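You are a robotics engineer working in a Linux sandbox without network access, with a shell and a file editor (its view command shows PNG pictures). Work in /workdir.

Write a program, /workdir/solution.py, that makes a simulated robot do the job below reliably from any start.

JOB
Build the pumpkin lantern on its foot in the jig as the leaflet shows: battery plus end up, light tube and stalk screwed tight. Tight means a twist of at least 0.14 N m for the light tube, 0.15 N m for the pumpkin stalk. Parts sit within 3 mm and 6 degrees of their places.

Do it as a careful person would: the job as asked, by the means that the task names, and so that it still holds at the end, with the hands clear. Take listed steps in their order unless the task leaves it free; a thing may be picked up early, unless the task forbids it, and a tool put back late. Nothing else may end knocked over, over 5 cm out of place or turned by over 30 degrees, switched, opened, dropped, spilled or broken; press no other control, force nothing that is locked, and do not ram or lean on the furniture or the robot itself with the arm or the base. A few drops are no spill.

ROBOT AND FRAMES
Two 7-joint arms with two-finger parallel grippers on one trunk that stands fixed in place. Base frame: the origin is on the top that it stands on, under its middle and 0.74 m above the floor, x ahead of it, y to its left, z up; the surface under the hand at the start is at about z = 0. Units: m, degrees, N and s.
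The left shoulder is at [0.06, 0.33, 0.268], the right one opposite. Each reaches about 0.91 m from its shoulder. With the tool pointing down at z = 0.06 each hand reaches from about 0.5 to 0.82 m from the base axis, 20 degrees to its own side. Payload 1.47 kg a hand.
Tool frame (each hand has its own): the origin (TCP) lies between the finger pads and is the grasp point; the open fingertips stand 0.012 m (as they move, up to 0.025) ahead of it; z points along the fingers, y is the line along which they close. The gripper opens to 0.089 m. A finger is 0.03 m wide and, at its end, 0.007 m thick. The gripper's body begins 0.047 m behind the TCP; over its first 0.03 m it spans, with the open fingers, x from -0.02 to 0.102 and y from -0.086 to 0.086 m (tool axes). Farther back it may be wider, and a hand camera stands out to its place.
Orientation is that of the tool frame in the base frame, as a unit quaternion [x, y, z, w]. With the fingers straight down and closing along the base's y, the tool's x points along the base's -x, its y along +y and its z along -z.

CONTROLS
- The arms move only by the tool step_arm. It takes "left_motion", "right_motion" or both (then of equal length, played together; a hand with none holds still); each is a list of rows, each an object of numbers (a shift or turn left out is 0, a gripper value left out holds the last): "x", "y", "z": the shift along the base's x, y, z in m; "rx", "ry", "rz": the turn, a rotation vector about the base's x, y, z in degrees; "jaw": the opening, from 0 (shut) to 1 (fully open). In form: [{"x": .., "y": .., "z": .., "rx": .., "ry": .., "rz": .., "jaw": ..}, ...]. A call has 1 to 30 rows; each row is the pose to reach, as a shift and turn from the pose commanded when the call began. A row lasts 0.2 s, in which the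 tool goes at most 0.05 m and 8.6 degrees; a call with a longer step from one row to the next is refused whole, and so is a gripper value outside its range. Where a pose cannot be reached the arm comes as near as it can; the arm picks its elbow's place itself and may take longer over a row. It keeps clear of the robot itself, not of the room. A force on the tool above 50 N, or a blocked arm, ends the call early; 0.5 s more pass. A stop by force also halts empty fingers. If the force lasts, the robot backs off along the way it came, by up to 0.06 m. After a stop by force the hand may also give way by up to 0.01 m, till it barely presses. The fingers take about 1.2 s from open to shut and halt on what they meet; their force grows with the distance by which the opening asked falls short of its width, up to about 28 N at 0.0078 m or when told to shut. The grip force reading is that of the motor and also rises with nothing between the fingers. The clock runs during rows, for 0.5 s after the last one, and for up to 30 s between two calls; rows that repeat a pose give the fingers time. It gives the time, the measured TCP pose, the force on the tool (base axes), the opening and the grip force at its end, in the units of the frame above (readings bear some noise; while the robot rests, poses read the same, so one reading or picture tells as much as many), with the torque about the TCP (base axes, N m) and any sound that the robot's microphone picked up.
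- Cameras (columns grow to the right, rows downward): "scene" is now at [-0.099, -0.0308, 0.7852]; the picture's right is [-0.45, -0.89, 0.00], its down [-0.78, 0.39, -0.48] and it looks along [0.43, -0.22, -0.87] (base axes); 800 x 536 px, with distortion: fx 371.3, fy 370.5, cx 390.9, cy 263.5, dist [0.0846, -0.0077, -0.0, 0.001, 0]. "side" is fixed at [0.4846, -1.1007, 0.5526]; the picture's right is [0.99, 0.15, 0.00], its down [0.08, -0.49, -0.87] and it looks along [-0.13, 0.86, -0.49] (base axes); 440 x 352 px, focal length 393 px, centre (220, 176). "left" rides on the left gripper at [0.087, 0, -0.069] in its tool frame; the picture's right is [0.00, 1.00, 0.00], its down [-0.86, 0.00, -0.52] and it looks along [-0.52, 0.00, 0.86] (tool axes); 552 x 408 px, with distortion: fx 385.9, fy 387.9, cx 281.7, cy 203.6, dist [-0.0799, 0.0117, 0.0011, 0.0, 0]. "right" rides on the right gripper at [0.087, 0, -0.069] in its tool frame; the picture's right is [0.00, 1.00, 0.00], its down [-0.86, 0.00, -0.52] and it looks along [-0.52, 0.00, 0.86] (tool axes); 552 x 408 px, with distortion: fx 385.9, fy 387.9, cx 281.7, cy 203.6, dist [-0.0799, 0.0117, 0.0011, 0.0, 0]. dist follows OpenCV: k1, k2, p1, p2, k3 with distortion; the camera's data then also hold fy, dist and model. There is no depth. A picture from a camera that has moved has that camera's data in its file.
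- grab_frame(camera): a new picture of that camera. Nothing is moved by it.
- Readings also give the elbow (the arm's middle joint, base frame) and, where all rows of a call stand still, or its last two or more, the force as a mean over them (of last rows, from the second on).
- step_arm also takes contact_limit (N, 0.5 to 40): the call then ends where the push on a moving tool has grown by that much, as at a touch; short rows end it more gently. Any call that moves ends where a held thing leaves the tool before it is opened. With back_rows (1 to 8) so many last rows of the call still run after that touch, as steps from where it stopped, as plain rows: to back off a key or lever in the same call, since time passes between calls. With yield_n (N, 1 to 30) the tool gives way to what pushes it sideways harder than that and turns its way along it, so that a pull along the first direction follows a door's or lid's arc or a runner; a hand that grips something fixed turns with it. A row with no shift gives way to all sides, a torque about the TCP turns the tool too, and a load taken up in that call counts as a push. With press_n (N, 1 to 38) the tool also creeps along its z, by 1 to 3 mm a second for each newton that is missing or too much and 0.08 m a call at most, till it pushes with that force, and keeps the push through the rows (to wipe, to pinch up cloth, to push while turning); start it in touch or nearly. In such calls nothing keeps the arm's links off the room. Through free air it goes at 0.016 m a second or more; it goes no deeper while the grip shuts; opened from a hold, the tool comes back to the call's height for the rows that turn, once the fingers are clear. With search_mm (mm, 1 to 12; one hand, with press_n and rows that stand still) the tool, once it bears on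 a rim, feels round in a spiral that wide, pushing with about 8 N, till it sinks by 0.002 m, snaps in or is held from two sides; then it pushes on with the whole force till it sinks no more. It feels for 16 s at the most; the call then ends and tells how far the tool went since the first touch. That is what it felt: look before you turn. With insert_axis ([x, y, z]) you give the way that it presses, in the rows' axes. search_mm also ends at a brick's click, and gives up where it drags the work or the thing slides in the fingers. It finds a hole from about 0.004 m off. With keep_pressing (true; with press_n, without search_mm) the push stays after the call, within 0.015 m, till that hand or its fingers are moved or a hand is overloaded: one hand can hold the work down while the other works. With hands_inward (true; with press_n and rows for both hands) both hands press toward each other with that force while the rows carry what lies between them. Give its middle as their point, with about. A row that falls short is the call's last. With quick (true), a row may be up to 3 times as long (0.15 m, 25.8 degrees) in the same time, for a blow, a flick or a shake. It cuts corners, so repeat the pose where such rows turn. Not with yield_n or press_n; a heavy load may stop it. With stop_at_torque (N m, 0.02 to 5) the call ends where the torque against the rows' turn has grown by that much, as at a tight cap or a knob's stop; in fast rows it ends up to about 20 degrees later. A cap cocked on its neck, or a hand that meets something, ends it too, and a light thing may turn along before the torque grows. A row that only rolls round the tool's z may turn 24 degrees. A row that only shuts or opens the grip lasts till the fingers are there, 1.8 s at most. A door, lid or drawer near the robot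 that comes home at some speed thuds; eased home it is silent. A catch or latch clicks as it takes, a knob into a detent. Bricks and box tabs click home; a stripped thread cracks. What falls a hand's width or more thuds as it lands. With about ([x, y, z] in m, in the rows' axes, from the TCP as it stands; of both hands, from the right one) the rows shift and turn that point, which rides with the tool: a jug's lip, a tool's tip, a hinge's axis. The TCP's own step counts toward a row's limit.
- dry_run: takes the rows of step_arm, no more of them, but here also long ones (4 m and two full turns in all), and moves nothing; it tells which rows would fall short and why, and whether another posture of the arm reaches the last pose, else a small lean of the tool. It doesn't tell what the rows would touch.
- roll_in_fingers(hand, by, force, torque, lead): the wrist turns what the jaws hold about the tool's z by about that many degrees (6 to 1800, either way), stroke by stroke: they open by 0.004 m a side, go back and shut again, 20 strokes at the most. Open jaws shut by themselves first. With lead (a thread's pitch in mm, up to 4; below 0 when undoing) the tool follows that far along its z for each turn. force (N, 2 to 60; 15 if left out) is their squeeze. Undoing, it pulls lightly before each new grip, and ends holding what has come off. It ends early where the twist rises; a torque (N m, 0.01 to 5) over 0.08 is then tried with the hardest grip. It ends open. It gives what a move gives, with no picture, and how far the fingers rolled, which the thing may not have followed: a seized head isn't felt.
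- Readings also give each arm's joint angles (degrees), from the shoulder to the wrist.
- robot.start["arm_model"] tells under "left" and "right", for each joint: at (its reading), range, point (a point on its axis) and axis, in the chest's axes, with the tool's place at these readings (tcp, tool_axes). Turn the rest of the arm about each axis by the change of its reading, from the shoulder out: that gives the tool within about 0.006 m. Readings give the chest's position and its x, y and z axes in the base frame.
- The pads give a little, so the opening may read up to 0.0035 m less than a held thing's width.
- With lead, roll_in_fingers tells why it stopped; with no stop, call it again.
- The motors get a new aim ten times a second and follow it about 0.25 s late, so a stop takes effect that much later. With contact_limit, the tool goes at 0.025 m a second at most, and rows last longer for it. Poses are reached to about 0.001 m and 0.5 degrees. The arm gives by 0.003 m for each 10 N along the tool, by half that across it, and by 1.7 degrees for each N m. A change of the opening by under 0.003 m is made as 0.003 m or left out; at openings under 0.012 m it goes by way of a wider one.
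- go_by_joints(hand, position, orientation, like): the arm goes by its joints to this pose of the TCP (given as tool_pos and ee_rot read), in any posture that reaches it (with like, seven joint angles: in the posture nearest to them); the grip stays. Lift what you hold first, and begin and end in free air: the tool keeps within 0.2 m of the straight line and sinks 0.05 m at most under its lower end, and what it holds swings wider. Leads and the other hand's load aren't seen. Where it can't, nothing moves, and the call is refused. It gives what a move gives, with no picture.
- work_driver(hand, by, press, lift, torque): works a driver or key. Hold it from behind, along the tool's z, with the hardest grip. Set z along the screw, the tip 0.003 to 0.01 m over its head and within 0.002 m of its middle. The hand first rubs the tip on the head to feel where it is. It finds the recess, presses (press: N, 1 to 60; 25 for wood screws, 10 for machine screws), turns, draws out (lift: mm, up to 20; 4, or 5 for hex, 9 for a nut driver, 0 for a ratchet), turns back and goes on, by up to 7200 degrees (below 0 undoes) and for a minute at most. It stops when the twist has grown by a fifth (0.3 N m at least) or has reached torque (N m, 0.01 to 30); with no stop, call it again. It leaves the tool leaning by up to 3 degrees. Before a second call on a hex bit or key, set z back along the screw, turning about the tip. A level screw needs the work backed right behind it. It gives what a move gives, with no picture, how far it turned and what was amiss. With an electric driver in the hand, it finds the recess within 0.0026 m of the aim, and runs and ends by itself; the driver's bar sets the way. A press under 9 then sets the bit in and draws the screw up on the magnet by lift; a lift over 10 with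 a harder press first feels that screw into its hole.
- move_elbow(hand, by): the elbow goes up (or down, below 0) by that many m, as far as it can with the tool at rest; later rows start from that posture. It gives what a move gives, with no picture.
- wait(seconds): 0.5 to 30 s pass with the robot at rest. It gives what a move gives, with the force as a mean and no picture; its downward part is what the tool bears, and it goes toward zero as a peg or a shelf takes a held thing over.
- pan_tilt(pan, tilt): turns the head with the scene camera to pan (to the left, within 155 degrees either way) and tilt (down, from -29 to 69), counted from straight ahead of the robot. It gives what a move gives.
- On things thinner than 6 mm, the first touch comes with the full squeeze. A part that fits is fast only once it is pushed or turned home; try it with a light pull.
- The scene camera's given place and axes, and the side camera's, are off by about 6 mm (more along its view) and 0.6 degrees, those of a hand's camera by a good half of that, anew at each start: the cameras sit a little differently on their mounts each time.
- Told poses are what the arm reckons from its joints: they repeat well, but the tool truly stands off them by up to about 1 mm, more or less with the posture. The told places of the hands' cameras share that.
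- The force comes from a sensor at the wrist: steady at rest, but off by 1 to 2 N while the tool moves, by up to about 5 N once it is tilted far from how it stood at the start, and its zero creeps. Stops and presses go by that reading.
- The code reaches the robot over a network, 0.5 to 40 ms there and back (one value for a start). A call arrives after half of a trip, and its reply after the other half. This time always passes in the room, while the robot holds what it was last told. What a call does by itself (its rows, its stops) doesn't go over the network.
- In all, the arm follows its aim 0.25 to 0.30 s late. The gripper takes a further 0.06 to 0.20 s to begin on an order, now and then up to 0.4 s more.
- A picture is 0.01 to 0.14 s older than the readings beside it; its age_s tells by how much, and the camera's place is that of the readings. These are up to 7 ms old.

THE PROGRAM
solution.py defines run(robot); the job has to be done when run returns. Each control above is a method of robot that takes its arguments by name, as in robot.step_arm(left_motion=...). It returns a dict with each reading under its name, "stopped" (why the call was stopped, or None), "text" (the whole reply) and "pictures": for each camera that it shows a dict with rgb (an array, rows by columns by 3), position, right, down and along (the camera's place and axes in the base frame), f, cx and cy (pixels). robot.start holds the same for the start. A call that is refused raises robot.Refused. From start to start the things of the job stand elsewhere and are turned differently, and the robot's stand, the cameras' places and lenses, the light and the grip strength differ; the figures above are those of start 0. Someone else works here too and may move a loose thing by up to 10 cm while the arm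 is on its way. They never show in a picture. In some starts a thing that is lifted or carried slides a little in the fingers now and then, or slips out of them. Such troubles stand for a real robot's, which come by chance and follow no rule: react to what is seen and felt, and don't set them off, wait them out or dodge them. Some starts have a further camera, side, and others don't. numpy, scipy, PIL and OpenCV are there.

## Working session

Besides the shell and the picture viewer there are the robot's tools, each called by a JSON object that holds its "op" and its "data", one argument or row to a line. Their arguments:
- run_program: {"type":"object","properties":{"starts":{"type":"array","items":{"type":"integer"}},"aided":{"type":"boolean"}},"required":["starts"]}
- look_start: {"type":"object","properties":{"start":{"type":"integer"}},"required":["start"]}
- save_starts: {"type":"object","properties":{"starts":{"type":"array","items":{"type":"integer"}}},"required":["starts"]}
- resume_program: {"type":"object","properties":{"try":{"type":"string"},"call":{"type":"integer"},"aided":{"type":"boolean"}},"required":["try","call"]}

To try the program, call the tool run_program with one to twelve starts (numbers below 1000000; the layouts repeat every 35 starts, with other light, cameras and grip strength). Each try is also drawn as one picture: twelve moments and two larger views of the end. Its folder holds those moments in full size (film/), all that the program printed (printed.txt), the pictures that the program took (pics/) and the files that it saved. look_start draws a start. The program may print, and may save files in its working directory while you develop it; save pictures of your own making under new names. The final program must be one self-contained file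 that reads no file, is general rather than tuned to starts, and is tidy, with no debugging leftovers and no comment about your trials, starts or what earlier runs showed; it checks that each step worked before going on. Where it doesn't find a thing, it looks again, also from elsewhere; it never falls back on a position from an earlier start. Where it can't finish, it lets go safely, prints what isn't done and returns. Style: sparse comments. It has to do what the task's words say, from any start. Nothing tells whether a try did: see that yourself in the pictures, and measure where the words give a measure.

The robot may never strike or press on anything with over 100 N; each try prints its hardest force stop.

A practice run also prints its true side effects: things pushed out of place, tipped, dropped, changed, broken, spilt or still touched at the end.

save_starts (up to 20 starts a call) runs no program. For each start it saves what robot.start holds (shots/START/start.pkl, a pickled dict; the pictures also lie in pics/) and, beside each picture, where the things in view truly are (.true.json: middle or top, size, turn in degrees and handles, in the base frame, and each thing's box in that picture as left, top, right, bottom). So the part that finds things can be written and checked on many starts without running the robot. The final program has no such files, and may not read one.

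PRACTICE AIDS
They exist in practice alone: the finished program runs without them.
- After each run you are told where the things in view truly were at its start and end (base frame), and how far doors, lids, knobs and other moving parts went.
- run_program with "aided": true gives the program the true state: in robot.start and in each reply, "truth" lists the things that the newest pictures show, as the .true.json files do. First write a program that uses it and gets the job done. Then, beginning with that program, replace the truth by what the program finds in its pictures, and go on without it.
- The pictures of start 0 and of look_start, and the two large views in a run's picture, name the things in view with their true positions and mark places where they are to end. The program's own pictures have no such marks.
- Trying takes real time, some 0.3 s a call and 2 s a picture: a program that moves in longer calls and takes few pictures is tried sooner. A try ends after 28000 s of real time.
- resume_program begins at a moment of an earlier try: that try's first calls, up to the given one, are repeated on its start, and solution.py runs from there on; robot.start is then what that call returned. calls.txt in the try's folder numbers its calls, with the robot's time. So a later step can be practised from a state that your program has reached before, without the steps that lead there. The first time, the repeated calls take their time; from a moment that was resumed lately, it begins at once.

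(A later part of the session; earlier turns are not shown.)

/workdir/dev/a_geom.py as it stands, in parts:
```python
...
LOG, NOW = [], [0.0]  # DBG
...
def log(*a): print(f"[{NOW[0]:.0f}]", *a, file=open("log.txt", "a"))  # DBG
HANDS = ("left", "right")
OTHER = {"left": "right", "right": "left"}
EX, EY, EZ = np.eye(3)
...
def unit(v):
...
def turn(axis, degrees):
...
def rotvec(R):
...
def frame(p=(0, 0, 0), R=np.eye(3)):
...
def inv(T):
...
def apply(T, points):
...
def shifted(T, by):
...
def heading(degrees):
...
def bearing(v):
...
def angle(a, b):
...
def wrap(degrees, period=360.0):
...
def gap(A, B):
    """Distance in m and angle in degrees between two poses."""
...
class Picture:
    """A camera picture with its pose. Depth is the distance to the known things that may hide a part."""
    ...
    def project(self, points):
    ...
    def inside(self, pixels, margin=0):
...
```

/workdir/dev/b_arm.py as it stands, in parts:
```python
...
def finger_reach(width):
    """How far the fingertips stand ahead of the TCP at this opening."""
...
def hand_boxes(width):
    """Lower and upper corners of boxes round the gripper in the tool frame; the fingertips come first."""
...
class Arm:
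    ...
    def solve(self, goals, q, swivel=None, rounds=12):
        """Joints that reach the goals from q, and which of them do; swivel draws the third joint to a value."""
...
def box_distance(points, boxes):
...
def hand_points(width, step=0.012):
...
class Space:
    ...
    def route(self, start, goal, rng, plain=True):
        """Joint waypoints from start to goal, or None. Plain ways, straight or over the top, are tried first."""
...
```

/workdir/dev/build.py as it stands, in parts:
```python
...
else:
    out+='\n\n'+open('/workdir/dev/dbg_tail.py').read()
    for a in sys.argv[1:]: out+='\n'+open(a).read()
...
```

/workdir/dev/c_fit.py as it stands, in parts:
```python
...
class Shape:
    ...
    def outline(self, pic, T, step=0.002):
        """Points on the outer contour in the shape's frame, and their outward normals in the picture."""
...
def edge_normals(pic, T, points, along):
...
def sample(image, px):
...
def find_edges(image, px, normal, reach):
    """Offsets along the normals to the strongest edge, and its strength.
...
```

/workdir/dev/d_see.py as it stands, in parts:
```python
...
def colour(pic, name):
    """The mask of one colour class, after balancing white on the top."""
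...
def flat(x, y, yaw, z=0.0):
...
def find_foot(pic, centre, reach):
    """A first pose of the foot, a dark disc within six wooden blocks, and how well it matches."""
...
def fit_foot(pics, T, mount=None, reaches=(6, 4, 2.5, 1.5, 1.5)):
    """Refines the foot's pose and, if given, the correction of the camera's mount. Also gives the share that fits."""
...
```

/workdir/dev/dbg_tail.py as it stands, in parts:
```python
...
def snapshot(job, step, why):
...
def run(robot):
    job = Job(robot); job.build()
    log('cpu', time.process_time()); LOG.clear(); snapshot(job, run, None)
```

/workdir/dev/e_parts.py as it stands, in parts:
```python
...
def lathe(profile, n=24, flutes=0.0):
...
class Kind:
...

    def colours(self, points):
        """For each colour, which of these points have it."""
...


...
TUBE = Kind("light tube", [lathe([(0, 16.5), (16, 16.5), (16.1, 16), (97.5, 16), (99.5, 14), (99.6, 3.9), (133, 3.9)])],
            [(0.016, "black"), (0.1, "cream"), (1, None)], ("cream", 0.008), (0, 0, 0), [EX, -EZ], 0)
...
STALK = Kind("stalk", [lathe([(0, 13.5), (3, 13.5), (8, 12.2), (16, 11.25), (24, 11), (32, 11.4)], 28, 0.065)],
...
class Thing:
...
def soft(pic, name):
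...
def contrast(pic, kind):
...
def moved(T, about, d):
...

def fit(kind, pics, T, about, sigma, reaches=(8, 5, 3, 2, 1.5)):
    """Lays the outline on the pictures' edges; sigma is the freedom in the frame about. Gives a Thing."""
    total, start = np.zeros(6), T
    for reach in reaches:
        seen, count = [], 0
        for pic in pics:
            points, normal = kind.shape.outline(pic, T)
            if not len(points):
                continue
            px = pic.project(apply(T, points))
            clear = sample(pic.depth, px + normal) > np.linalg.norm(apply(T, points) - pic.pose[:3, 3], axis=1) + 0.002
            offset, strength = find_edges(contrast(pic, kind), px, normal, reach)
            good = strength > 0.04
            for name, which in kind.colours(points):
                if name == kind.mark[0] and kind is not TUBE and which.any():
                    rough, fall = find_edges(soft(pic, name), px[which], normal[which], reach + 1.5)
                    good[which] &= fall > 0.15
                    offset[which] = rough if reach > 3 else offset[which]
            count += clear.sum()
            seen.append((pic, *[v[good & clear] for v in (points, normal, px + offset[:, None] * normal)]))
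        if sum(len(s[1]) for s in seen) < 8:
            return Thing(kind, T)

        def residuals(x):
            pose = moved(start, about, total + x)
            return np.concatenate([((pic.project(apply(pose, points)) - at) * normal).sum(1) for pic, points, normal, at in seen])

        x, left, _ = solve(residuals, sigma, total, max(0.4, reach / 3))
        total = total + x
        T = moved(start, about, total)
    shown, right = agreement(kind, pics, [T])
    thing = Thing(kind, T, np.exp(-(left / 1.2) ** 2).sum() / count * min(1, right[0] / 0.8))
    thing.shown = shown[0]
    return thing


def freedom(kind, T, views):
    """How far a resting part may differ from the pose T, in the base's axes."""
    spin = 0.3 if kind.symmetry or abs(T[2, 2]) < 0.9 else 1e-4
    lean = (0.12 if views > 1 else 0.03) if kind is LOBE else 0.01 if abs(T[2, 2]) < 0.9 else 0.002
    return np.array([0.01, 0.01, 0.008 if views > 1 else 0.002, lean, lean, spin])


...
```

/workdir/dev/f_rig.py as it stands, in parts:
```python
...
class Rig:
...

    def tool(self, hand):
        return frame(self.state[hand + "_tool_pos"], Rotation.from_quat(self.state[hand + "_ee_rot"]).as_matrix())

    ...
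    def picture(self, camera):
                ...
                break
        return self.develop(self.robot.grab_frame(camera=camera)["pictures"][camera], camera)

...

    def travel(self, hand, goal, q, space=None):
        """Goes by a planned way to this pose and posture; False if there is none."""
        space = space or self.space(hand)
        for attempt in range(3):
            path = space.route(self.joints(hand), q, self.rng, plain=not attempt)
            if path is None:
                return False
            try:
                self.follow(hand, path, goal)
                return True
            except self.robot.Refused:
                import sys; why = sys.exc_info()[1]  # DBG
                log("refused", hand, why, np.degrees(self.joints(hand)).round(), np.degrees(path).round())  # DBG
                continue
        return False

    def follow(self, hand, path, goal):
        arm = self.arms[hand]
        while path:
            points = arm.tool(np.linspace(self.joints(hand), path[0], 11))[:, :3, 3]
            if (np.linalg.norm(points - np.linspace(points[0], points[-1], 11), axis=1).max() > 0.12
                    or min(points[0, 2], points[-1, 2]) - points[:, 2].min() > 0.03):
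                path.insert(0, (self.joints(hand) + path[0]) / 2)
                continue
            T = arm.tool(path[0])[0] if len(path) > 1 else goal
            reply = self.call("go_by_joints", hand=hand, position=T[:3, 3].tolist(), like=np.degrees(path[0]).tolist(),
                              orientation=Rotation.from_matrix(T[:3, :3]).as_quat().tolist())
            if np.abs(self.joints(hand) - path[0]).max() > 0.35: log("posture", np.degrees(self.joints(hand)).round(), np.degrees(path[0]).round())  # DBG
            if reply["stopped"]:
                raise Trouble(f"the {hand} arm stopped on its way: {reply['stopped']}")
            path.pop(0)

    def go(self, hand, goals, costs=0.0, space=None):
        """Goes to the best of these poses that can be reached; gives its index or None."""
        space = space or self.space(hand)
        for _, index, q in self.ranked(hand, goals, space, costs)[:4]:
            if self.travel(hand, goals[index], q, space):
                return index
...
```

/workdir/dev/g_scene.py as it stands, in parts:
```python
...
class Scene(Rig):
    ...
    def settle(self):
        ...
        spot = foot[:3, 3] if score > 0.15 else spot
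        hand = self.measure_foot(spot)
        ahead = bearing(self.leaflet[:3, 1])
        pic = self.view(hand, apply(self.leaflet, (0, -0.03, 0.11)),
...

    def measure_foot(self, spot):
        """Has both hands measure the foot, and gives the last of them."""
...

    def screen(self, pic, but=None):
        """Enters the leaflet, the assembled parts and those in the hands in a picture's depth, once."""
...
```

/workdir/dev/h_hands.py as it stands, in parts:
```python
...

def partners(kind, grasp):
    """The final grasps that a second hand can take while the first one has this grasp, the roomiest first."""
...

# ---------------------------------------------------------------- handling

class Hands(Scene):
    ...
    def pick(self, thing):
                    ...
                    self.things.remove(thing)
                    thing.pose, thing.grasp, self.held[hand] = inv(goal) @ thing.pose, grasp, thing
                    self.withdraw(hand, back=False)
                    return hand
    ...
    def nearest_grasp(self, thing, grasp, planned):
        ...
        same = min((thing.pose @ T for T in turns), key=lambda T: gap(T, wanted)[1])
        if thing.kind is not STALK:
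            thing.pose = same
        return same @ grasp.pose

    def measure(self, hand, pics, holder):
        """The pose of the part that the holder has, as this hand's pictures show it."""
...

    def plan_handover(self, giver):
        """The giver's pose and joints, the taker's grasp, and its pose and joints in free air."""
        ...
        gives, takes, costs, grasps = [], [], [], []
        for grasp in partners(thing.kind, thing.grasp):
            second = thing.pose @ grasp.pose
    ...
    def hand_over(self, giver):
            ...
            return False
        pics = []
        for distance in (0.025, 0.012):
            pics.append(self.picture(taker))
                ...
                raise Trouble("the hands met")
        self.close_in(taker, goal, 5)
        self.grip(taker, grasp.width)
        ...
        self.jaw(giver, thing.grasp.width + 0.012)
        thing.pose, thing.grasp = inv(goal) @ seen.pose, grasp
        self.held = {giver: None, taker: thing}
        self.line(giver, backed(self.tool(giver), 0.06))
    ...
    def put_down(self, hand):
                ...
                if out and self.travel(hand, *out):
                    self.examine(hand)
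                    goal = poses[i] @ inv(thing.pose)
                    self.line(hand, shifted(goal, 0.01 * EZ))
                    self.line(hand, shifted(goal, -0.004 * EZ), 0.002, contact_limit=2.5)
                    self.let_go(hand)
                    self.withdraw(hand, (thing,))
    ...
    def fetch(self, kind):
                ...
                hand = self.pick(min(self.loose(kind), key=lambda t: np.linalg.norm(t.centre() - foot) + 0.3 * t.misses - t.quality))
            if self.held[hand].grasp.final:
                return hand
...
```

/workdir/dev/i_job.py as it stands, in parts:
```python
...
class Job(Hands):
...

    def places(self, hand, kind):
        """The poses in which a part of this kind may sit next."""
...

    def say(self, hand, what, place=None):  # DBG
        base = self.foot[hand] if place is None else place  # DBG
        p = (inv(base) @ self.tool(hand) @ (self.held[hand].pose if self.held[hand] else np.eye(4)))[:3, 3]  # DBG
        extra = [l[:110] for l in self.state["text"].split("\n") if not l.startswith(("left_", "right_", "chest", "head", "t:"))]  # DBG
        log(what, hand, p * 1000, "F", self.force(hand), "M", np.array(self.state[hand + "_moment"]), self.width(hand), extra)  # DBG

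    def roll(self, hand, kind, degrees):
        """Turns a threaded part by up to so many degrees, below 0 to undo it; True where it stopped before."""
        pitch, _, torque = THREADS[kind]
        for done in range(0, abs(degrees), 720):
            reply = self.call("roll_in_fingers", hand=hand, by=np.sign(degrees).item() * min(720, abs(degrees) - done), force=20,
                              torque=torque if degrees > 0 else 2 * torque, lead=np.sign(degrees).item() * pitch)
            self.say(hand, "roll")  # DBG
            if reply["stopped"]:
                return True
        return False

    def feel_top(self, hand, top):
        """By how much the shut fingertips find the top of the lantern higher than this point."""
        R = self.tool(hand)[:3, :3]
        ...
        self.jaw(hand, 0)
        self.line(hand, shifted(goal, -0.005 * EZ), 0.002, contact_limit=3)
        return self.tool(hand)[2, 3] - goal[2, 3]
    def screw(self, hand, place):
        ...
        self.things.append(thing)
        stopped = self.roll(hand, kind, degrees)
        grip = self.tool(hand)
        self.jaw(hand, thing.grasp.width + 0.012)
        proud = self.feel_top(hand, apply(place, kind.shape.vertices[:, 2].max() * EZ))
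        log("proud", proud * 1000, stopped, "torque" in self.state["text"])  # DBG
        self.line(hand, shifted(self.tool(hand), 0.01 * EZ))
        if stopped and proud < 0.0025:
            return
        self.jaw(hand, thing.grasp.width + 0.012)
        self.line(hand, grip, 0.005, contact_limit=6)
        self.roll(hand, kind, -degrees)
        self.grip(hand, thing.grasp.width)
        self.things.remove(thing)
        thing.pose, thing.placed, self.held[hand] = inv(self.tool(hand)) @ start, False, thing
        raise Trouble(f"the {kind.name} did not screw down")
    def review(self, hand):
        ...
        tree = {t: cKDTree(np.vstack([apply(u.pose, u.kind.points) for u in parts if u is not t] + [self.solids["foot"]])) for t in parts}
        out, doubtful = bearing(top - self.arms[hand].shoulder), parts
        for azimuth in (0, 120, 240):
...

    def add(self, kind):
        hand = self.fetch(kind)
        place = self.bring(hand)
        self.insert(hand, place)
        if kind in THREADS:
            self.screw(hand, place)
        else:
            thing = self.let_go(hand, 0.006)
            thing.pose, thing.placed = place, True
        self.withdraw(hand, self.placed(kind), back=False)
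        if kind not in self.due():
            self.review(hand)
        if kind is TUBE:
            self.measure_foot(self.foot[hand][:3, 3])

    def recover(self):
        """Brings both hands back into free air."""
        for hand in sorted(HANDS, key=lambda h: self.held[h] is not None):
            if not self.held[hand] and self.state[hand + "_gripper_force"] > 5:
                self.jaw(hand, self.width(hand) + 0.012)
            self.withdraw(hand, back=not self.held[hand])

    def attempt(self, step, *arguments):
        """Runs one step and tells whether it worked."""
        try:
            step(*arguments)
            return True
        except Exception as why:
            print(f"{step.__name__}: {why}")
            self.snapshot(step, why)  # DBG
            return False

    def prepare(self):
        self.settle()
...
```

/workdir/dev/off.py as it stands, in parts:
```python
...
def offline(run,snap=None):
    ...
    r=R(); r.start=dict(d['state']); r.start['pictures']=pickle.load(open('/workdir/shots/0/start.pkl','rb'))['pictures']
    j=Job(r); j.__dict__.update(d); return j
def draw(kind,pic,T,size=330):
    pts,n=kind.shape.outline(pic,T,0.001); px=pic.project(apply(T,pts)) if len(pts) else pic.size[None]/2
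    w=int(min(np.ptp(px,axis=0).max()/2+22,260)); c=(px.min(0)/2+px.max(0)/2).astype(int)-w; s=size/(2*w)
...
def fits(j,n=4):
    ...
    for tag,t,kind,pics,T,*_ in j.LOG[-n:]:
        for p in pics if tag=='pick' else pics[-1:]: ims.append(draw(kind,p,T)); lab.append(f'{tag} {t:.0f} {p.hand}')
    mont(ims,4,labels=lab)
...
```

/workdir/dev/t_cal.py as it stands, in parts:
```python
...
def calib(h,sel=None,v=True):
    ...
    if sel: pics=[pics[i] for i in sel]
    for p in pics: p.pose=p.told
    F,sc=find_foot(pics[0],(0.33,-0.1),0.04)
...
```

```bash
cd /workdir/dev; cat > ed.py <<'EOF'
def sub(f,old,new,n=1):
    s=open('/workdir/dev/'+f).read()
    assert s.count(old)>=1,(f,old)
    assert n==0 or s.count(old)==n,(f,old,s.count(old))
    open('/workdir/dev/'+f,'w').write(s.replace(old,new))
def between(f,a,b,new):
    s=open('/workdir/dev/'+f).read()
    i=s.index(a); j=s.index(b,i) if b else len(s)
    open('/workdir/dev/'+f,'w').write(s[:i]+new+s[j:])
EOF
python3 - <<'EOF'
from ed import *
# --- seams and a shift between the two hands' cameras
sub('e_parts.py','''    def colours(self, points):''','''    def outline(self, pic, T):
        """The outer contour and the near side of the line between two colours."""
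        points, normal = self.shape.outline(pic, T)
        if len(self.paint) > 1:
            z = next(top for top, name in self.paint if name)
            out = np.array([heading(a) for a in range(0, 360, 10)])
            out = out[out @ unit(apply(inv(T), pic.pose[:3, 3]) - z * EZ) > 0.25]
            ring = out * self.shape.vertices[0, 0] + z * EZ
            if len(ring):
                px, across = edge_normals(pic, T, ring, np.cross(EZ, out))
                across *= np.sign(((pic.project(apply(T, ring + 1e-3 * EZ)) - px) * across).sum(1))[:, None]
                points, normal = np.vstack([points, ring[pic.inside(px, 4)]]), np.vstack([normal, across[pic.inside(px, 4)]])
        return points, normal

    def colours(self, points):''')
between('e_parts.py','def fit(kind','def freedom','''def fit(kind, pics, T, about, sigma, reaches=(8, 5, 3, 2, 1.5)):
    """Lays the outline on the pictures' edges; sigma is the freedom in the frame about. Gives a Thing.

    The pose is that of the first picture's hand; the other hand may see it a little shifted."""
    total, start, sigma = np.zeros(9), T, np.r_[sigma, [0.001] * 3]

    def poses(d):
        pose = moved(start, about, d[:6])
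        return {pic: pose if pic.hand == pics[0].hand else shifted(pose, d[6:]) for pic in pics}

    for reach in reaches:
        seen, count = [], 0
        for pic, T in poses(total).items():
            points, normal = kind.outline(pic, T)
            if not len(points):
                continue
            px = pic.project(apply(T, points))
            clear = sample(pic.depth, px + normal) > np.linalg.norm(apply(T, points) - pic.pose[:3, 3], axis=1) + 0.002
            offset, strength = find_edges(contrast(pic, kind), px, normal, reach)
            good = strength > 0.04
            for name, which in kind.colours(points):
                if name == kind.mark[0] and kind is not TUBE and which.any():
                    rough, fall = find_edges(soft(pic, name), px[which], normal[which], reach + 1.5)
                    good[which] &= fall > 0.15
                    offset[which] = rough if reach > 3 else offset[which]
            count += clear.sum()
            seen.append((pic, *[v[good & clear] for v in (points, normal, px + offset[:, None] * normal)]))
        if sum(len(s[1]) for s in seen) < 8:
            return Thing(kind, start)

        def residuals(x):
            pose = poses(total + x)
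            return np.concatenate([((pic.project(apply(pose[pic], points)) - at) * normal).sum(1) for pic, points, normal, at in seen])

        x, left, _ = solve(residuals, sigma, total, max(0.4, reach / 3))
        total = total + x
    T = moved(start, about, total[:6])
    shown, right = agreement(kind, pics, [T])
    thing = Thing(kind, T, np.exp(-(left / 1.2) ** 2).sum() / count * min(1, right[0] / 0.8))
    thing.shown = shown[0]
    return thing


''')
sub('off.py','kind.shape.outline(pic,T,0.001)','kind.outline(pic,T)')
sub('off.py',"for p in pics if tag=='pick' else pics[-1:]:","for p in pics:")
# --- travel
between('f_rig.py','    def travel(self','    def go(self','''    def travel(self, hand, goal, q, space=None):
        """Goes by a planned way to this pose and posture; False if there is none."""
        space = space or self.space(hand)
        for attempt in range(3):
            path = space.route(self.joints(hand), q, self.rng, plain=not attempt)
            if path is None:
                return False
            if self.follow(hand, path, goal):
                return True
        return False

    def follow(self, hand, path, goal):
        """Goes through these postures, halving each stretch that bends too much or is refused."""
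        while path:
            here = self.joints(hand)
            tools = self.arms[hand].tool(np.linspace(here, path[0], 11))
            points, T = tools[:, :3, 3], tools[-1] if len(path) > 1 else goal
            if (np.linalg.norm(points - np.linspace(points[0], points[-1], 11), axis=1).max() > 0.12
                    or min(points[0, 2], points[-1, 2]) - points[:, 2].min() > 0.03):
                path.insert(0, (here + path[0]) / 2)
                continue
            try:
                reply = self.call("go_by_joints", hand=hand, position=T[:3, 3].tolist(), like=np.degrees(path[0]).tolist(),
                                  orientation=Rotation.from_matrix(T[:3, :3]).as_quat().tolist())
            except self.robot.Refused:
                log("refused", hand, np.degrees(here).round(), np.degrees(path[0]).round())  # DBG
                if np.abs(path[0] - here).max() < 0.25:
                    return False
                path.insert(0, (here + path[0]) / 2)
                continue
            if np.abs(self.joints(hand) - path[0]).max() > 0.5: log("posture", np.degrees(self.joints(hand)).round(), np.degrees(path[0]).round())  # DBG
            if reply["stopped"]:
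                raise Trouble(f"the {hand} arm stopped on its way: {reply['stopped']}")
            path.pop(0)
        return True

''')
sub('f_rig.py','''        return self.develop(self.robot.grab_frame(camera=camera)["pictures"][camera], camera)''','''        reply = self.robot.grab_frame(camera=camera)
        self.truth = reply.get("truth")  # DBG
        return self.develop(reply["pictures"][camera], camera)''')
# --- foot refit
sub('g_scene.py','''        hand = self.measure_foot(spot)
''','''        for hand in self.by_distance(spot):
            self.park(OTHER[hand])
            spot = self.calibrate(hand, spot)
''')
between('g_scene.py','    def measure_foot','    def screen','''    def by_distance(self, spot):
        return sorted(HANDS, key=lambda h: np.linalg.norm(self.tool(h)[:2, 3] - spot[:2]))

    def foot_views(self, hand, spot, ways):
        """Pictures of the foot from about these (azimuth off the arm's line, slant)."""
        out = bearing(spot - self.arms[hand].shoulder)
        pics = [self.view(hand, spot, [(d, out + azimuth + a, slant + s, abs(a) / 20 - s / 10 + 10 * d)
                                       for d in (0.23, 0.27, 0.31, 0.35) for a in (-40, -20, 0, 20, 40) for s in (0, -12)])
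                for azimuth, slant in ways]
        return [pic for pic in pics if pic]

    def calibrate(self, hand, spot):
        out = bearing(spot - self.arms[hand].shoulder)
        for distance in (0.24, 0.32, 0.42):
            pic = self.view(hand, spot, [(distance, out + a, s, abs(a) / 90) for a in range(-90, 91, 30) for s in (10, 25)])
            foot, score = find_foot(pic, spot, distance / 2) if pic else (None, 0)
            if score > 0.15:
                break
        else:
            raise Trouble("the foot was not found")
        pics = [pic] + self.foot_views(hand, foot[:3, 3], ((0, 45), (-90, 30), (180, 20), (90, 30)))
        foot, mount, share = fit_foot(pics, foot, self.mount[hand], (12, 10, 8, 6, 4, 2.5, 1.5, 1.5))
        log("cal", hand, len(pics), round(share, 2), mount[:3, 3] * 1000, np.degrees(rotvec(mount[:3, :3])), foot[:3, 3] * 1000, bearing(foot[:3, 0]))  # DBG
        if share < 0.4:
            raise Trouble("the foot could not be measured")
        foot = foot @ flat(0, 0, 60 * np.round(wrap(bearing(self.leaflet[:3, 0]) - bearing(foot[:3, 0])) / 60))
        self.foot[hand], self.mount[hand], self.lens = foot, mount, pic
        self.solids["foot"] = apply(foot, np.vstack([
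            lathe([(20, r) for r in range(5, 66, 6)], 60).reshape(-1, 3), lathe([(10, 63), (32, 11)], 60).reshape(-1, 3)]))
        self.observe([pic])
        return foot[:3, 3]

    def remeasure_foot(self):
        """The foot has some play in the jig."""
        for hand in self.by_distance(self.foot["left"][:3, 3]):
            self.park(OTHER[hand])
            pics = self.foot_views(hand, self.foot[hand][:3, 3], ((-90, 25), (90, 25)))
            for pic in pics:
                self.screen(pic)
            foot, _, share = fit_foot(pics, self.foot[hand])
            log("foot", hand, len(pics), round(share, 2), (inv(self.foot[hand]) @ foot)[:3, 3] * 1000, bearing((inv(self.foot[hand]) @ foot)[:3, 0]))  # DBG
            if share > 0.6:
                self.foot[hand] = foot

''')
# --- holding
between('h_hands.py','def partners','# ---------------------------------------------------------------- handling','''def partners(thing):
    """The final grasps that a second hand can take of this held part, the roomiest first."""
    first = inv(thing.pose)
    points = np.vstack([apply(backed(first, d), hand_points(thing.grasp.width + 0.012, 0.008)) for d in (0, 0.02)])
    found = []
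    for other in GRASPS[thing.kind]:
        if other.final and not other.cost:
            boxes = hand_boxes(other.width + 0.014)
            room = min(box_distance(apply(inv(backed(other.pose, d)), points), boxes).min() for d in (0, 0.03))
            aside = abs(other.pose[:3, 1] @ first[:3, 1])
            if room > 0.004:
                found.append((min(room, 0.008) + 0.01 * aside, other))
    return [other for _, other in sorted(found, key=lambda f: -f[0])[:2]]


def serves(thing):
    """Whether the part is held so that it can be assembled."""
    slid = thing.pose @ thing.grasp.pose
    return thing.grasp.final and np.linalg.norm(slid[:3, 3]) < 0.009 and angle(slid[:3, 2], EZ) < 12 and thing.misses < 3


''')
between('h_hands.py','    def measure(self','    def plan_handover','''    def measure(self, pics, holder):
        """The part that the holder has, as the pictures show it. It may have slid and swung between the pads."""
        thing, tool = self.held[holder], self.tool(holder)
        kind, pads = thing.kind, backed(tool, 0.008 - finger_reach(thing.grasp.width))
        for pic in pics:
            self.screen(pic, thing)
        sigma = np.array([0.004, 0.0012, 0.004, 0.02, 0.12, 0.03])
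        sigma += 0 if pics[0].hand == holder else np.repeat([0.001, 0.01], 3)
        seen = fit(kind, pics, tool @ thing.pose, pads, sigma)
        if seen.quality < 0.75 and len(pics) > 1:
            slides = np.stack(np.meshgrid(np.linspace(-0.012, 0.012, 7), 0, np.linspace(-0.012, 0.02, 9), 0,
                                          np.radians(np.arange(-84, 85, 6)), 0), -1).reshape(-1, 6)
            poses = np.array([moved(tool @ thing.pose, pads, d) for d in slides])
            score = likeness(kind, pics, poses) - 0.002 * np.linalg.norm(slides / sigma, axis=1)
            guess = shaken(kind, pics, poses[score.argmax()], pads, sigma / 2, self.rng)
            seen = max(seen, fit(kind, pics, guess, pads, sigma), key=lambda t: t.quality)
        d = inv(pads) @ seen.pose @ inv(tool @ thing.pose) @ pads  # DBG
        LOG.append(("held", self.state["t"], kind, list(pics), seen.pose, pads, tool @ thing.pose, sigma))  # DBG
        log("held", kind.name, holder, [p.hand[0] for p in pics], f"q{seen.quality:.2f} s{seen.shown:.2f}", d[:3, 3] * 1000, np.degrees(rotvec(d[:3, :3])), self.versus(seen))  # DBG
        return seen

    def side_view(self, hand):
        """The other hand's picture of what this hand holds, if it can get one."""
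        centre = apply(self.tool(hand), self.held[hand].centre())
        across, leaflet = bearing(self.tool(hand)[:3, 1]), bearing(self.leaflet[:3, 3] - centre)
        pic = self.view(OTHER[hand], centre, [
            (d, across + a, s, abs(wrap(a, 180)) / 25 + abs(s - 65) / 20 + 8 * d + 2 * (abs(wrap(across + a - leaflet)) < 45))
            for d in (0.24, 0.3, 0.37) for a in range(0, 360, 20) for s in (45, 60, 75)])
        self.park(OTHER[hand])
        return [pic] if pic else []

    def examine(self, hand):
        """Measures how the part lies in the hand, in doubt with both cameras."""
        thing = self.held[hand]
        seen, pics = None, []
        if thing.kind is not TUBE and not thing.misses:
            pics = [self.picture(hand)]
            seen = self.measure(pics, hand)
            slide, swing = gap(self.tool(hand) @ thing.pose, seen.pose)
        if seen is None or seen.quality < 0.65 or slide > 0.008 or swing > 8:
            pics = self.side_view(hand)
            seen = self.measure([self.picture(hand)] + pics, hand)
        if seen.quality < 0.4:
            raise Trouble(f"the {thing.kind.name} is not seen in the {hand} hand")
        thing.pose = inv(self.tool(hand)) @ seen.pose

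''')
sub('h_hands.py','partners(thing.kind, thing.grasp)','partners(thing)')
between('h_hands.py','''        pics = []
        for distance in (0.025, 0.012):''','        self.close_in(taker, goal, 5)','''        for _ in range(2):
            seen = self.measure([self.picture(taker), self.picture(giver)], giver)
            if seen.quality < 0.4:
                raise Trouble(f"the {thing.kind.name} is not seen in the {giver} hand")
            slid = gap(self.tool(giver) @ thing.pose, seen.pose)
            if slid[0] > 0.012 or slid[1] > 10:
                thing.pose = inv(self.tool(giver)) @ seen.pose
                raise Trouble(f"the {thing.kind.name} has slid in the {giver} hand")
            goal = self.nearest_grasp(seen, grasp, wait)
            if self.line(taker, backed(goal, 0.025))["stopped"]:
                raise Trouble("the hands met")
            if seen.quality > 0.7:
                break
''')
sub('h_hands.py','''        thing.pose, thing.grasp = inv(goal) @ seen.pose, grasp
''','''        thing.pose, thing.grasp, thing.misses = inv(self.tool(taker)) @ seen.pose, grasp, 0
''')
sub('h_hands.py','''                    thing.pose, thing.grasp, self.held[hand] = inv(goal) @ thing.pose, grasp, thing
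''','''                    thing.pose, thing.grasp, thing.misses = inv(self.tool(hand)) @ thing.pose, grasp, 0
                    self.held[hand] = thing
''')
sub('h_hands.py','''        if thing.kind is not STALK:
            thing.pose = same
        return same @ grasp.pose''','''        thing.pose = same
        return same @ grasp.pose''')
sub('h_hands.py','''            if self.held[hand].grasp.final:''','''            if serves(self.held[hand]):''')
sub('h_hands.py','''                    self.examine(hand)
                    goal = poses[i] @ inv(thing.pose)
                    self.line(hand, shifted(goal, 0.01 * EZ))
                    self.line(hand, shifted(goal, -0.004 * EZ), 0.002, contact_limit=2.5)
''','''                    self.attempt(self.examine, hand)
                    goal = poses[i] @ inv(thing.pose)
                    self.line(hand, shifted(goal, (out[0][2, 3] - goal[2, 3]) * EZ))
                    self.line(hand, shifted(goal, -0.006 * EZ), 0.005, contact_limit=2.5)
''')
between('i_job.py','    def attempt(self','    def prepare','')
sub('f_rig.py','    def tool(self, hand):','''    def attempt(self, step, *arguments):
        """Runs one step and tells whether it worked."""
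        try:
            step(*arguments)
            return True
        except Exception as why:
            print(f"{step.__name__}: {why}")
            self.snapshot(step, why)  # DBG
            return False

    def tool(self, hand):''')
open('dbg_tail.py','a').write('''
def versus(job, seen):
    V = seen.kind.shape.vertices; c = apply(seen.pose, (V.min(0) + V.max(0)) / 2)
    ts = [t for t in getattr(job, 'truth', None) or [] if seen.kind.name in t['name']]
    if not ts: return ''
    t = min(ts, key=lambda t: np.linalg.norm(c - t['centre']))
    return f"| err {(c - t['centre']) * 1000} tilt {angle(seen.pose[:3, 2], EZ):.0f}/{t['tilt']}"
Job.versus = versus
''')
sub('dbg_tail.py',"    job = Job(robot); job.build()\n    log('cpu', time.process_time())","    t0 = time.time(); job = Job(robot); job.build()\n    log('cpu', time.process_time(), 'wall', t0 % 1e4, time.time() - t0)")
sub('off.py',"    j=Job(r);","    Job.versus=lambda s,t:''; Job.snapshot=lambda *a:None\n    j=Job(r);")
EOF
grep -n "STALK" h_hands.py
```

```text
62:    STALK: round_grasps(23, [(0, 0, 13, 0, True)] + leaning((20, 45, -20, -40), 11, 10, False)
```

```bash
cd /workdir/dev; python3 - <<'EOF'
from ed import *
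sub('h_hands.py','''        thing.pose = same
        return same @ grasp.pose''','''        if thing.kind is not STALK:
            thing.pose = same
        return same @ grasp.pose''')
sub('h_hands.py','0.004, 0.02, 0.12, 0.03])','0.004, 0.02, 0.12, 0.15 if kind in (LEAF, STALK) else 0.03])')
between('i_job.py','    def places(self','    def say(self','''    def places(self, hand):
        """The poses in which the part in this hand may sit."""
        thing = self.held[hand]
        foot = self.foot[hand] @ flat(0, 0, 0, SITS[thing.kind])
        if thing.kind is not LOBE:
            return [foot @ flat(0, 0, a) for a in range(0, 360, 360 if thing.kind is LEAF else 30)]
        slots = [foot @ flat(0, 0, a) @ frame(SLOT_RADIUS * EX, turn(EX, 180 * (thing.pose[2, 2] > 0))) for a in range(0, 360, 60)]
        return [T for T in slots if all(gap(T, t.pose)[0] > 0.015 for t in self.placed(LOBE))]

    def hover(self, hand):
        """Carries the part to free air over a place for it, and gives that place."""
        thing = self.held[hand]
        self.park(OTHER[hand])
        near = self.space(hand, self.width(hand) + 0.006, None, ("foot", "wood"), margin=-0.001, floor=0.01)
        places = self.places(hand)
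        for _, i, q in self.ranked(hand, np.array(places) @ inv(thing.pose), near)[:30]:
            out = self.way_out(hand, places[i] @ inv(thing.pose), q, near, self.space(hand), [EZ])
            if out and self.travel(hand, *out):
                return places[i]
        raise Trouble(f"the {thing.kind.name} cannot be brought to its place")

    def bring(self, hand):
        """Lowers the part to just over its place, and gives that place."""
        thing = self.held[hand]
        kind, place, assumed = thing.kind, self.hover(hand), thing.pose
        self.examine(hand)
        if not serves(thing):
            raise Trouble(f"the {kind.name} has slid in the {hand} hand")
        if gap(assumed, thing.pose)[0] > 0.006:
            place = self.hover(hand)
        held = self.tool(hand) @ thing.pose
        if kind not in (LOBE, LEAF):
            place = place @ flat(0, 0, bearing(place[:3, :3].T @ held[:3, 0]))
        goal = place @ inv(thing.pose)
        self.line(hand, shifted(goal, (held[2, 3] - place[2, 3]) * EZ))
        if self.line(hand, shifted(goal, (MEETS[kind] - SITS[kind] + 0.006) * EZ), 0.005, contact_limit=5)["stopped"]:
            self.say(hand, "early", place)  # DBG
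            raise Trouble(f"the {kind.name} met something above its place")
        return place

    def insert(self, hand, place):
        """Lowers the part till it sits or meets its thread, and feels for the way where it bears on a rim."""
        kind = self.held[hand].kind
        goal = shifted(place @ inv(self.held[hand].pose), THREADS.get(kind, (0, 0))[1] / 1000 * EZ)
        rim = MEETS[kind] - SITS[kind]
        for k in range(9 if kind is LOBE else 4):
            if k > 1 and kind is LOBE and self.tool(hand)[2, 3] - goal[2, 3] > rim / 2:
                aside = 0.001 * np.sqrt(k - 1) * heading(137.5 * k)
                self.line(hand, shifted(goal, aside + (rim + 0.002) * EZ), 0.003)
            elif k % 2 and kind is not LOBE:
                self.call("step_arm", **{hand + "_motion": [{"z": 0}] * 5}, press_n=8, search_mm=3 + k, insert_axis=[0, 0, -1])
                self.say(hand, "felt", place)  # DBG
            deep = frame([*self.tool(hand)[:2, 3], goal[2, 3] - 0.008], goal[:3, :3])
            reply = self.line(hand, deep, 0.004, contact_limit=10 if kind is LOBE and k < 2 else 7)
            self.say(hand, "down", place)  # DBG
            short = self.tool(hand)[2, 3] - goal[2, 3]
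            if not reply["stopped"] and self.force(hand)[2] < 3:
                raise Trouble(f"the {kind.name} met nothing at its place")
            if short < 0.003 or kind is TUBE and k == 1 and short < rim:
                return
        raise Trouble(f"the {kind.name} does not go into its place")

''')
sub('i_job.py','''if not l.startswith(("left_", "right_", "chest", "head", "t:"))]''','''if not l.startswith(("left", "right", "chest", "head", "t:", "stopped", "truth"))]''')
sub('i_job.py','''np.array(self.state[hand + "_moment"]), self.width(hand), extra)''','''np.array(self.state[hand + "_moment"]), self.width(hand), bool(self.state["stopped"]), extra)''')
between('i_job.py','    def roll(self','    def feel_top','''    def roll(self, hand, kind, degrees):
        """Turns a threaded part by up to so many degrees, below 0 to undo it; gives why it stopped before."""
        pitch, _, torque = THREADS[kind]
        sense = 1 if degrees > 0 else -1
        for done in range(0, abs(degrees), 1440):
            reply = self.call("roll_in_fingers", hand=hand, by=sense * min(1440, abs(degrees) - done), force=20,
                              torque=torque if sense > 0 else 2 * torque, lead=sense * pitch)
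            self.say(hand, "roll")  # DBG
            if reply["stopped"]:
                return reply["stopped"]
        return ""

''')
sub('i_job.py','''        stopped = self.roll(hand, kind, degrees)
''','''        tight = "rose to the torque" in self.roll(hand, kind, degrees)
''')
sub('i_job.py','''log("proud", proud * 1000, stopped, "torque" in self.state["text"])''','''log("proud", proud * 1000, tight)''')
sub('i_job.py','''        if stopped and proud < 0.0025:
            return
''','''        if tight and abs(proud) < 0.0025:
            return
''')
sub('i_job.py','''        self.line(hand, shifted(goal, -0.005 * EZ), 0.002, contact_limit=3)''','''        self.line(hand, shifted(goal, -0.005 * EZ), 0.004, contact_limit=3)''')
sub('i_job.py','''        self.roll(hand, kind, -degrees)
        self.grip(hand, thing.grasp.width)
        self.things.remove(thing)
''','''        self.roll(hand, kind, -degrees)
        self.things.remove(thing)
        self.grip(hand, thing.grasp.width)
''')
sub('i_job.py','''doubtful = bearing(top - self.arms[hand].shoulder), parts''','''doubtful = bearing(top - self.arms[hand].shoulder), [t for t in parts if t.kind not in THREADS]''')
between('i_job.py','    def add(self','    def recover','''    def add(self, kind):
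        hand = self.fetch(kind)
        place = self.bring(hand)
        self.insert(hand, place)
        if kind in THREADS:
            self.screw(hand, place)
        else:
            thing = self.let_go(hand, 0.006)
            thing.pose, thing.placed = place, True
        self.withdraw(hand, self.placed(kind), back=False)
        if kind is TUBE:
            self.remeasure_foot()
        elif kind not in self.due():
            self.review(hand)

''')
sub('i_job.py','''                self.jaw(hand, self.width(hand) + 0.012)
            self.withdraw(hand, back=not self.held[hand])
''','''                self.jaw(hand, self.width(hand) + 0.012)
            if self.held[hand]:
                self.held[hand].misses += 1
            self.withdraw(hand, back=not self.held[hand])
''')
sub('i_job.py','''            if not self.held[hand] and self.state[hand + "_gripper_force"] > 5:''','''            if not self.held[hand] and self.width(hand) > 0.002 and self.state[hand + "_gripper_force"] > 5:''')
EOF
cat > /tmp/t3.py <<'EOF'
import sys; sys.path.insert(0,'/workdir/dev')
from off import *
import time
for run,t in (('018_start0',183),('018_start3',172),('018_start4',714)):
    j=offline(run,t)
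    for tag,tt,kind,pics,T,about,T0,sigma in j.LOG:
        t0=time.time()
        if tag=='held':
            s=fit(kind,pics,T0,about,np.array([0.004, 0.0012, 0.004, 0.02, 0.12,0.03])); d=inv(about)@s.pose@inv(T0)@about
            print(run,tt,kind.name,round(s.quality,2),d[:3,3]*1000,np.degrees(rotvec(d[:3,:3])),agreement(kind,pics,[s.pose]),round(time.time()-t0,2))
        else: print(run,kind.name,refit(kind,pics,T).quality)
EOF
python3 /tmp/t3.py; python3 build.py
```

```text
018_start0 battery 0.6729969798638419
018_start0 87.4 battery 0.66 [-1.09  0.4  -0.48] [-0.14 -0.12 -0.01] (array([0.86]), array([0.88])) 0.04
018_start0 light tube 0.8234314456048465
018_start0 125.2 light tube 0.84 [-0.38  0.42 -2.16] [-0.08 -0.42  0.35] (array([0.83]), array([0.87])) 0.04
018_start0 127.7 light tube 0.81 [-0.93  0.23 -2.43] [-0.07 -0.68  0.29] (array([0.9]), array([0.86])) 0.05
018_start0 139.1 light tube 0.31 [ 1.8  -0.43 -0.11] [-0.07 -1.23  0.02] (array([1.]), array([0.35])) 0.04
018_start3 battery 0.724330350650858
018_start3 82.9 battery 0.35 [-0.45 -0.23  0.4 ] [0.07 1.02 0.  ] (array([0.97]), array([0.77])) 0.03
018_start3 light tube 0.8212391570686336
018_start3 125.6 light tube 0.86 [-0.3  -1.12 -0.85] [ 0.18 -0.47 -0.15] (array([0.99]), array([0.9])) 0.03
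018_start3 128.1 light tube 0.83 [-0.3  -1.03 -0.8 ] [ 0.1  -0.5  -0.14] (array([0.99]), array([0.89])) 0.05
018_start3 139.7 light tube 0.48 [ 0.61 -0.29 -0.2 ] [-0.11 -1.06  0.11] (array([1.]), array([0.47])) 0.03
018_start4 638.9 lobe 0.82 [1.38 1.05 0.57] [ 0.24 -0.   -0.25] (array([1.]), array([0.96])) 0.06
018_start4 653.4 lobe 0.85 [-0.22  0.09  0.46] [ 0.01 -0.01  0.4 ] (array([0.73]), array([0.91])) 0.03
018_start4 lobe 0.906000506261974
018_start4 694.9 lobe 0.89 [-1.69  0.81  1.5 ] [ 0.   -0.05 -0.64] (array([1.]), array([0.94])) 0.03
018_start4 697.4 lobe 0.85 [-1.14  0.8   2.13] [-0.2   0.54 -0.99] (array([1.]), array([0.96])) 0.04
018_start4 711.9 lobe 0.0 [ 0.  0. -0.] [ 0. -0. -0.] (array([0.75]), array([0.88])) 0.03
2005 lines
```

```bash
cd /workdir/dev; cat > /tmp/t4.py <<'EOF'
import sys; sys.path.insert(0,'/workdir/dev')
from off import *
ims=[]
for run,t in (('018_start0',183),('018_start3',172),('018_start3',760)):
    j=offline(run,t)
    for tag,tt,kind,pics,T,about,T0,sigma in j.LOG:
        if kind is LOBE: continue
        p=pics[-1]
        s=fit(kind,pics,T0,about,np.array([0.004, 0.0012, 0.004, 0.02, 0.12,0.03])) if tag=='held' else refit(kind,pics,T)
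        if kind is TUBE:
            colour(p,'cream'); hsv=p.cache['hsv']
            P=apply(s.pose,kind.points); ok=(kind.points[:,2]>0.02)&(kind.points[:,2]<0.1)&((kind.normals@s.pose[:3,:3].T*unit(p.pose[:3,3]-P)).sum(1)>0.3)
            px=p.project(P); ok&=p.inside(px)&(sample(p.depth,px)>np.linalg.norm(P-p.pose[:3,3],axis=1))
            print(run,tt,*[np.percentile(sample(c,px[ok]),[10,25,50,75,90]).round(2) for c in hsv],p.tone)
        else:
            ims.append(draw(kind,p,s.pose,400)); q=copy=Picture.__new__(Picture); q.__dict__.update(p.__dict__)
            q.rgb=(np.dstack([colour(p,'gold'),colour(p,'gold'),colour(p,'blue')])*200).astype(np.uint8); ims.append(draw(kind,q,s.pose,400))
mont(ims,4)
EOF
python3 /tmp/t4.py
```

```text
018_start0 110.8 [37.41 38.37 39.48 41.6  43.68] [0.09 0.09 0.1  0.15 0.16] [1.1  1.33 1.52 1.62 1.64] [117.92 115.   109.79]
018_start0 125.2 [37.46 40.31 42.64 43.93 46.2 ] [0.1  0.11 0.13 0.15 0.18] [0.94 1.16 1.35 1.48 1.56] [141.1  138.   130.78]
018_start0 127.7 [37.2  39.97 42.51 44.62 46.15] [0.1  0.12 0.15 0.17 0.18] [0.69 0.84 1.02 1.3  1.46] [130.93 128.   121.26]
018_start0 139.1 [28.56 32.95 38.37 41.17 43.72] [0.07 0.08 0.09 0.12 0.16] [0.5  0.72 1.17 1.25 1.3 ] [135.23 132.   124.98]
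018_start3 112.0 [32.99 34.5  36.09 37.04 37.98] [0.07 0.08 0.09 0.12 0.14] [1.17 1.34 1.47 1.53 1.55] [128.04 127.   122.5 ]
018_start3 125.6 [36.31 39.19 41.95 44.13 46.05] [0.1  0.12 0.13 0.15 0.18] [0.93 1.12 1.28 1.39 1.47] [152.86 149.   136.26]
018_start3 128.1 [35.35 39.95 42.28 44.79 46.5 ] [0.1  0.12 0.15 0.17 0.18] [0.66 0.83 0.97 1.27 1.39] [139.8  136.   124.23]
018_start3 139.7 [28.08 30.46 36.88 39.91 41.44] [0.08 0.1  0.12 0.15 0.18] [0.51 0.8  1.19 1.27 1.31] [131.92 128.   116.74]
```

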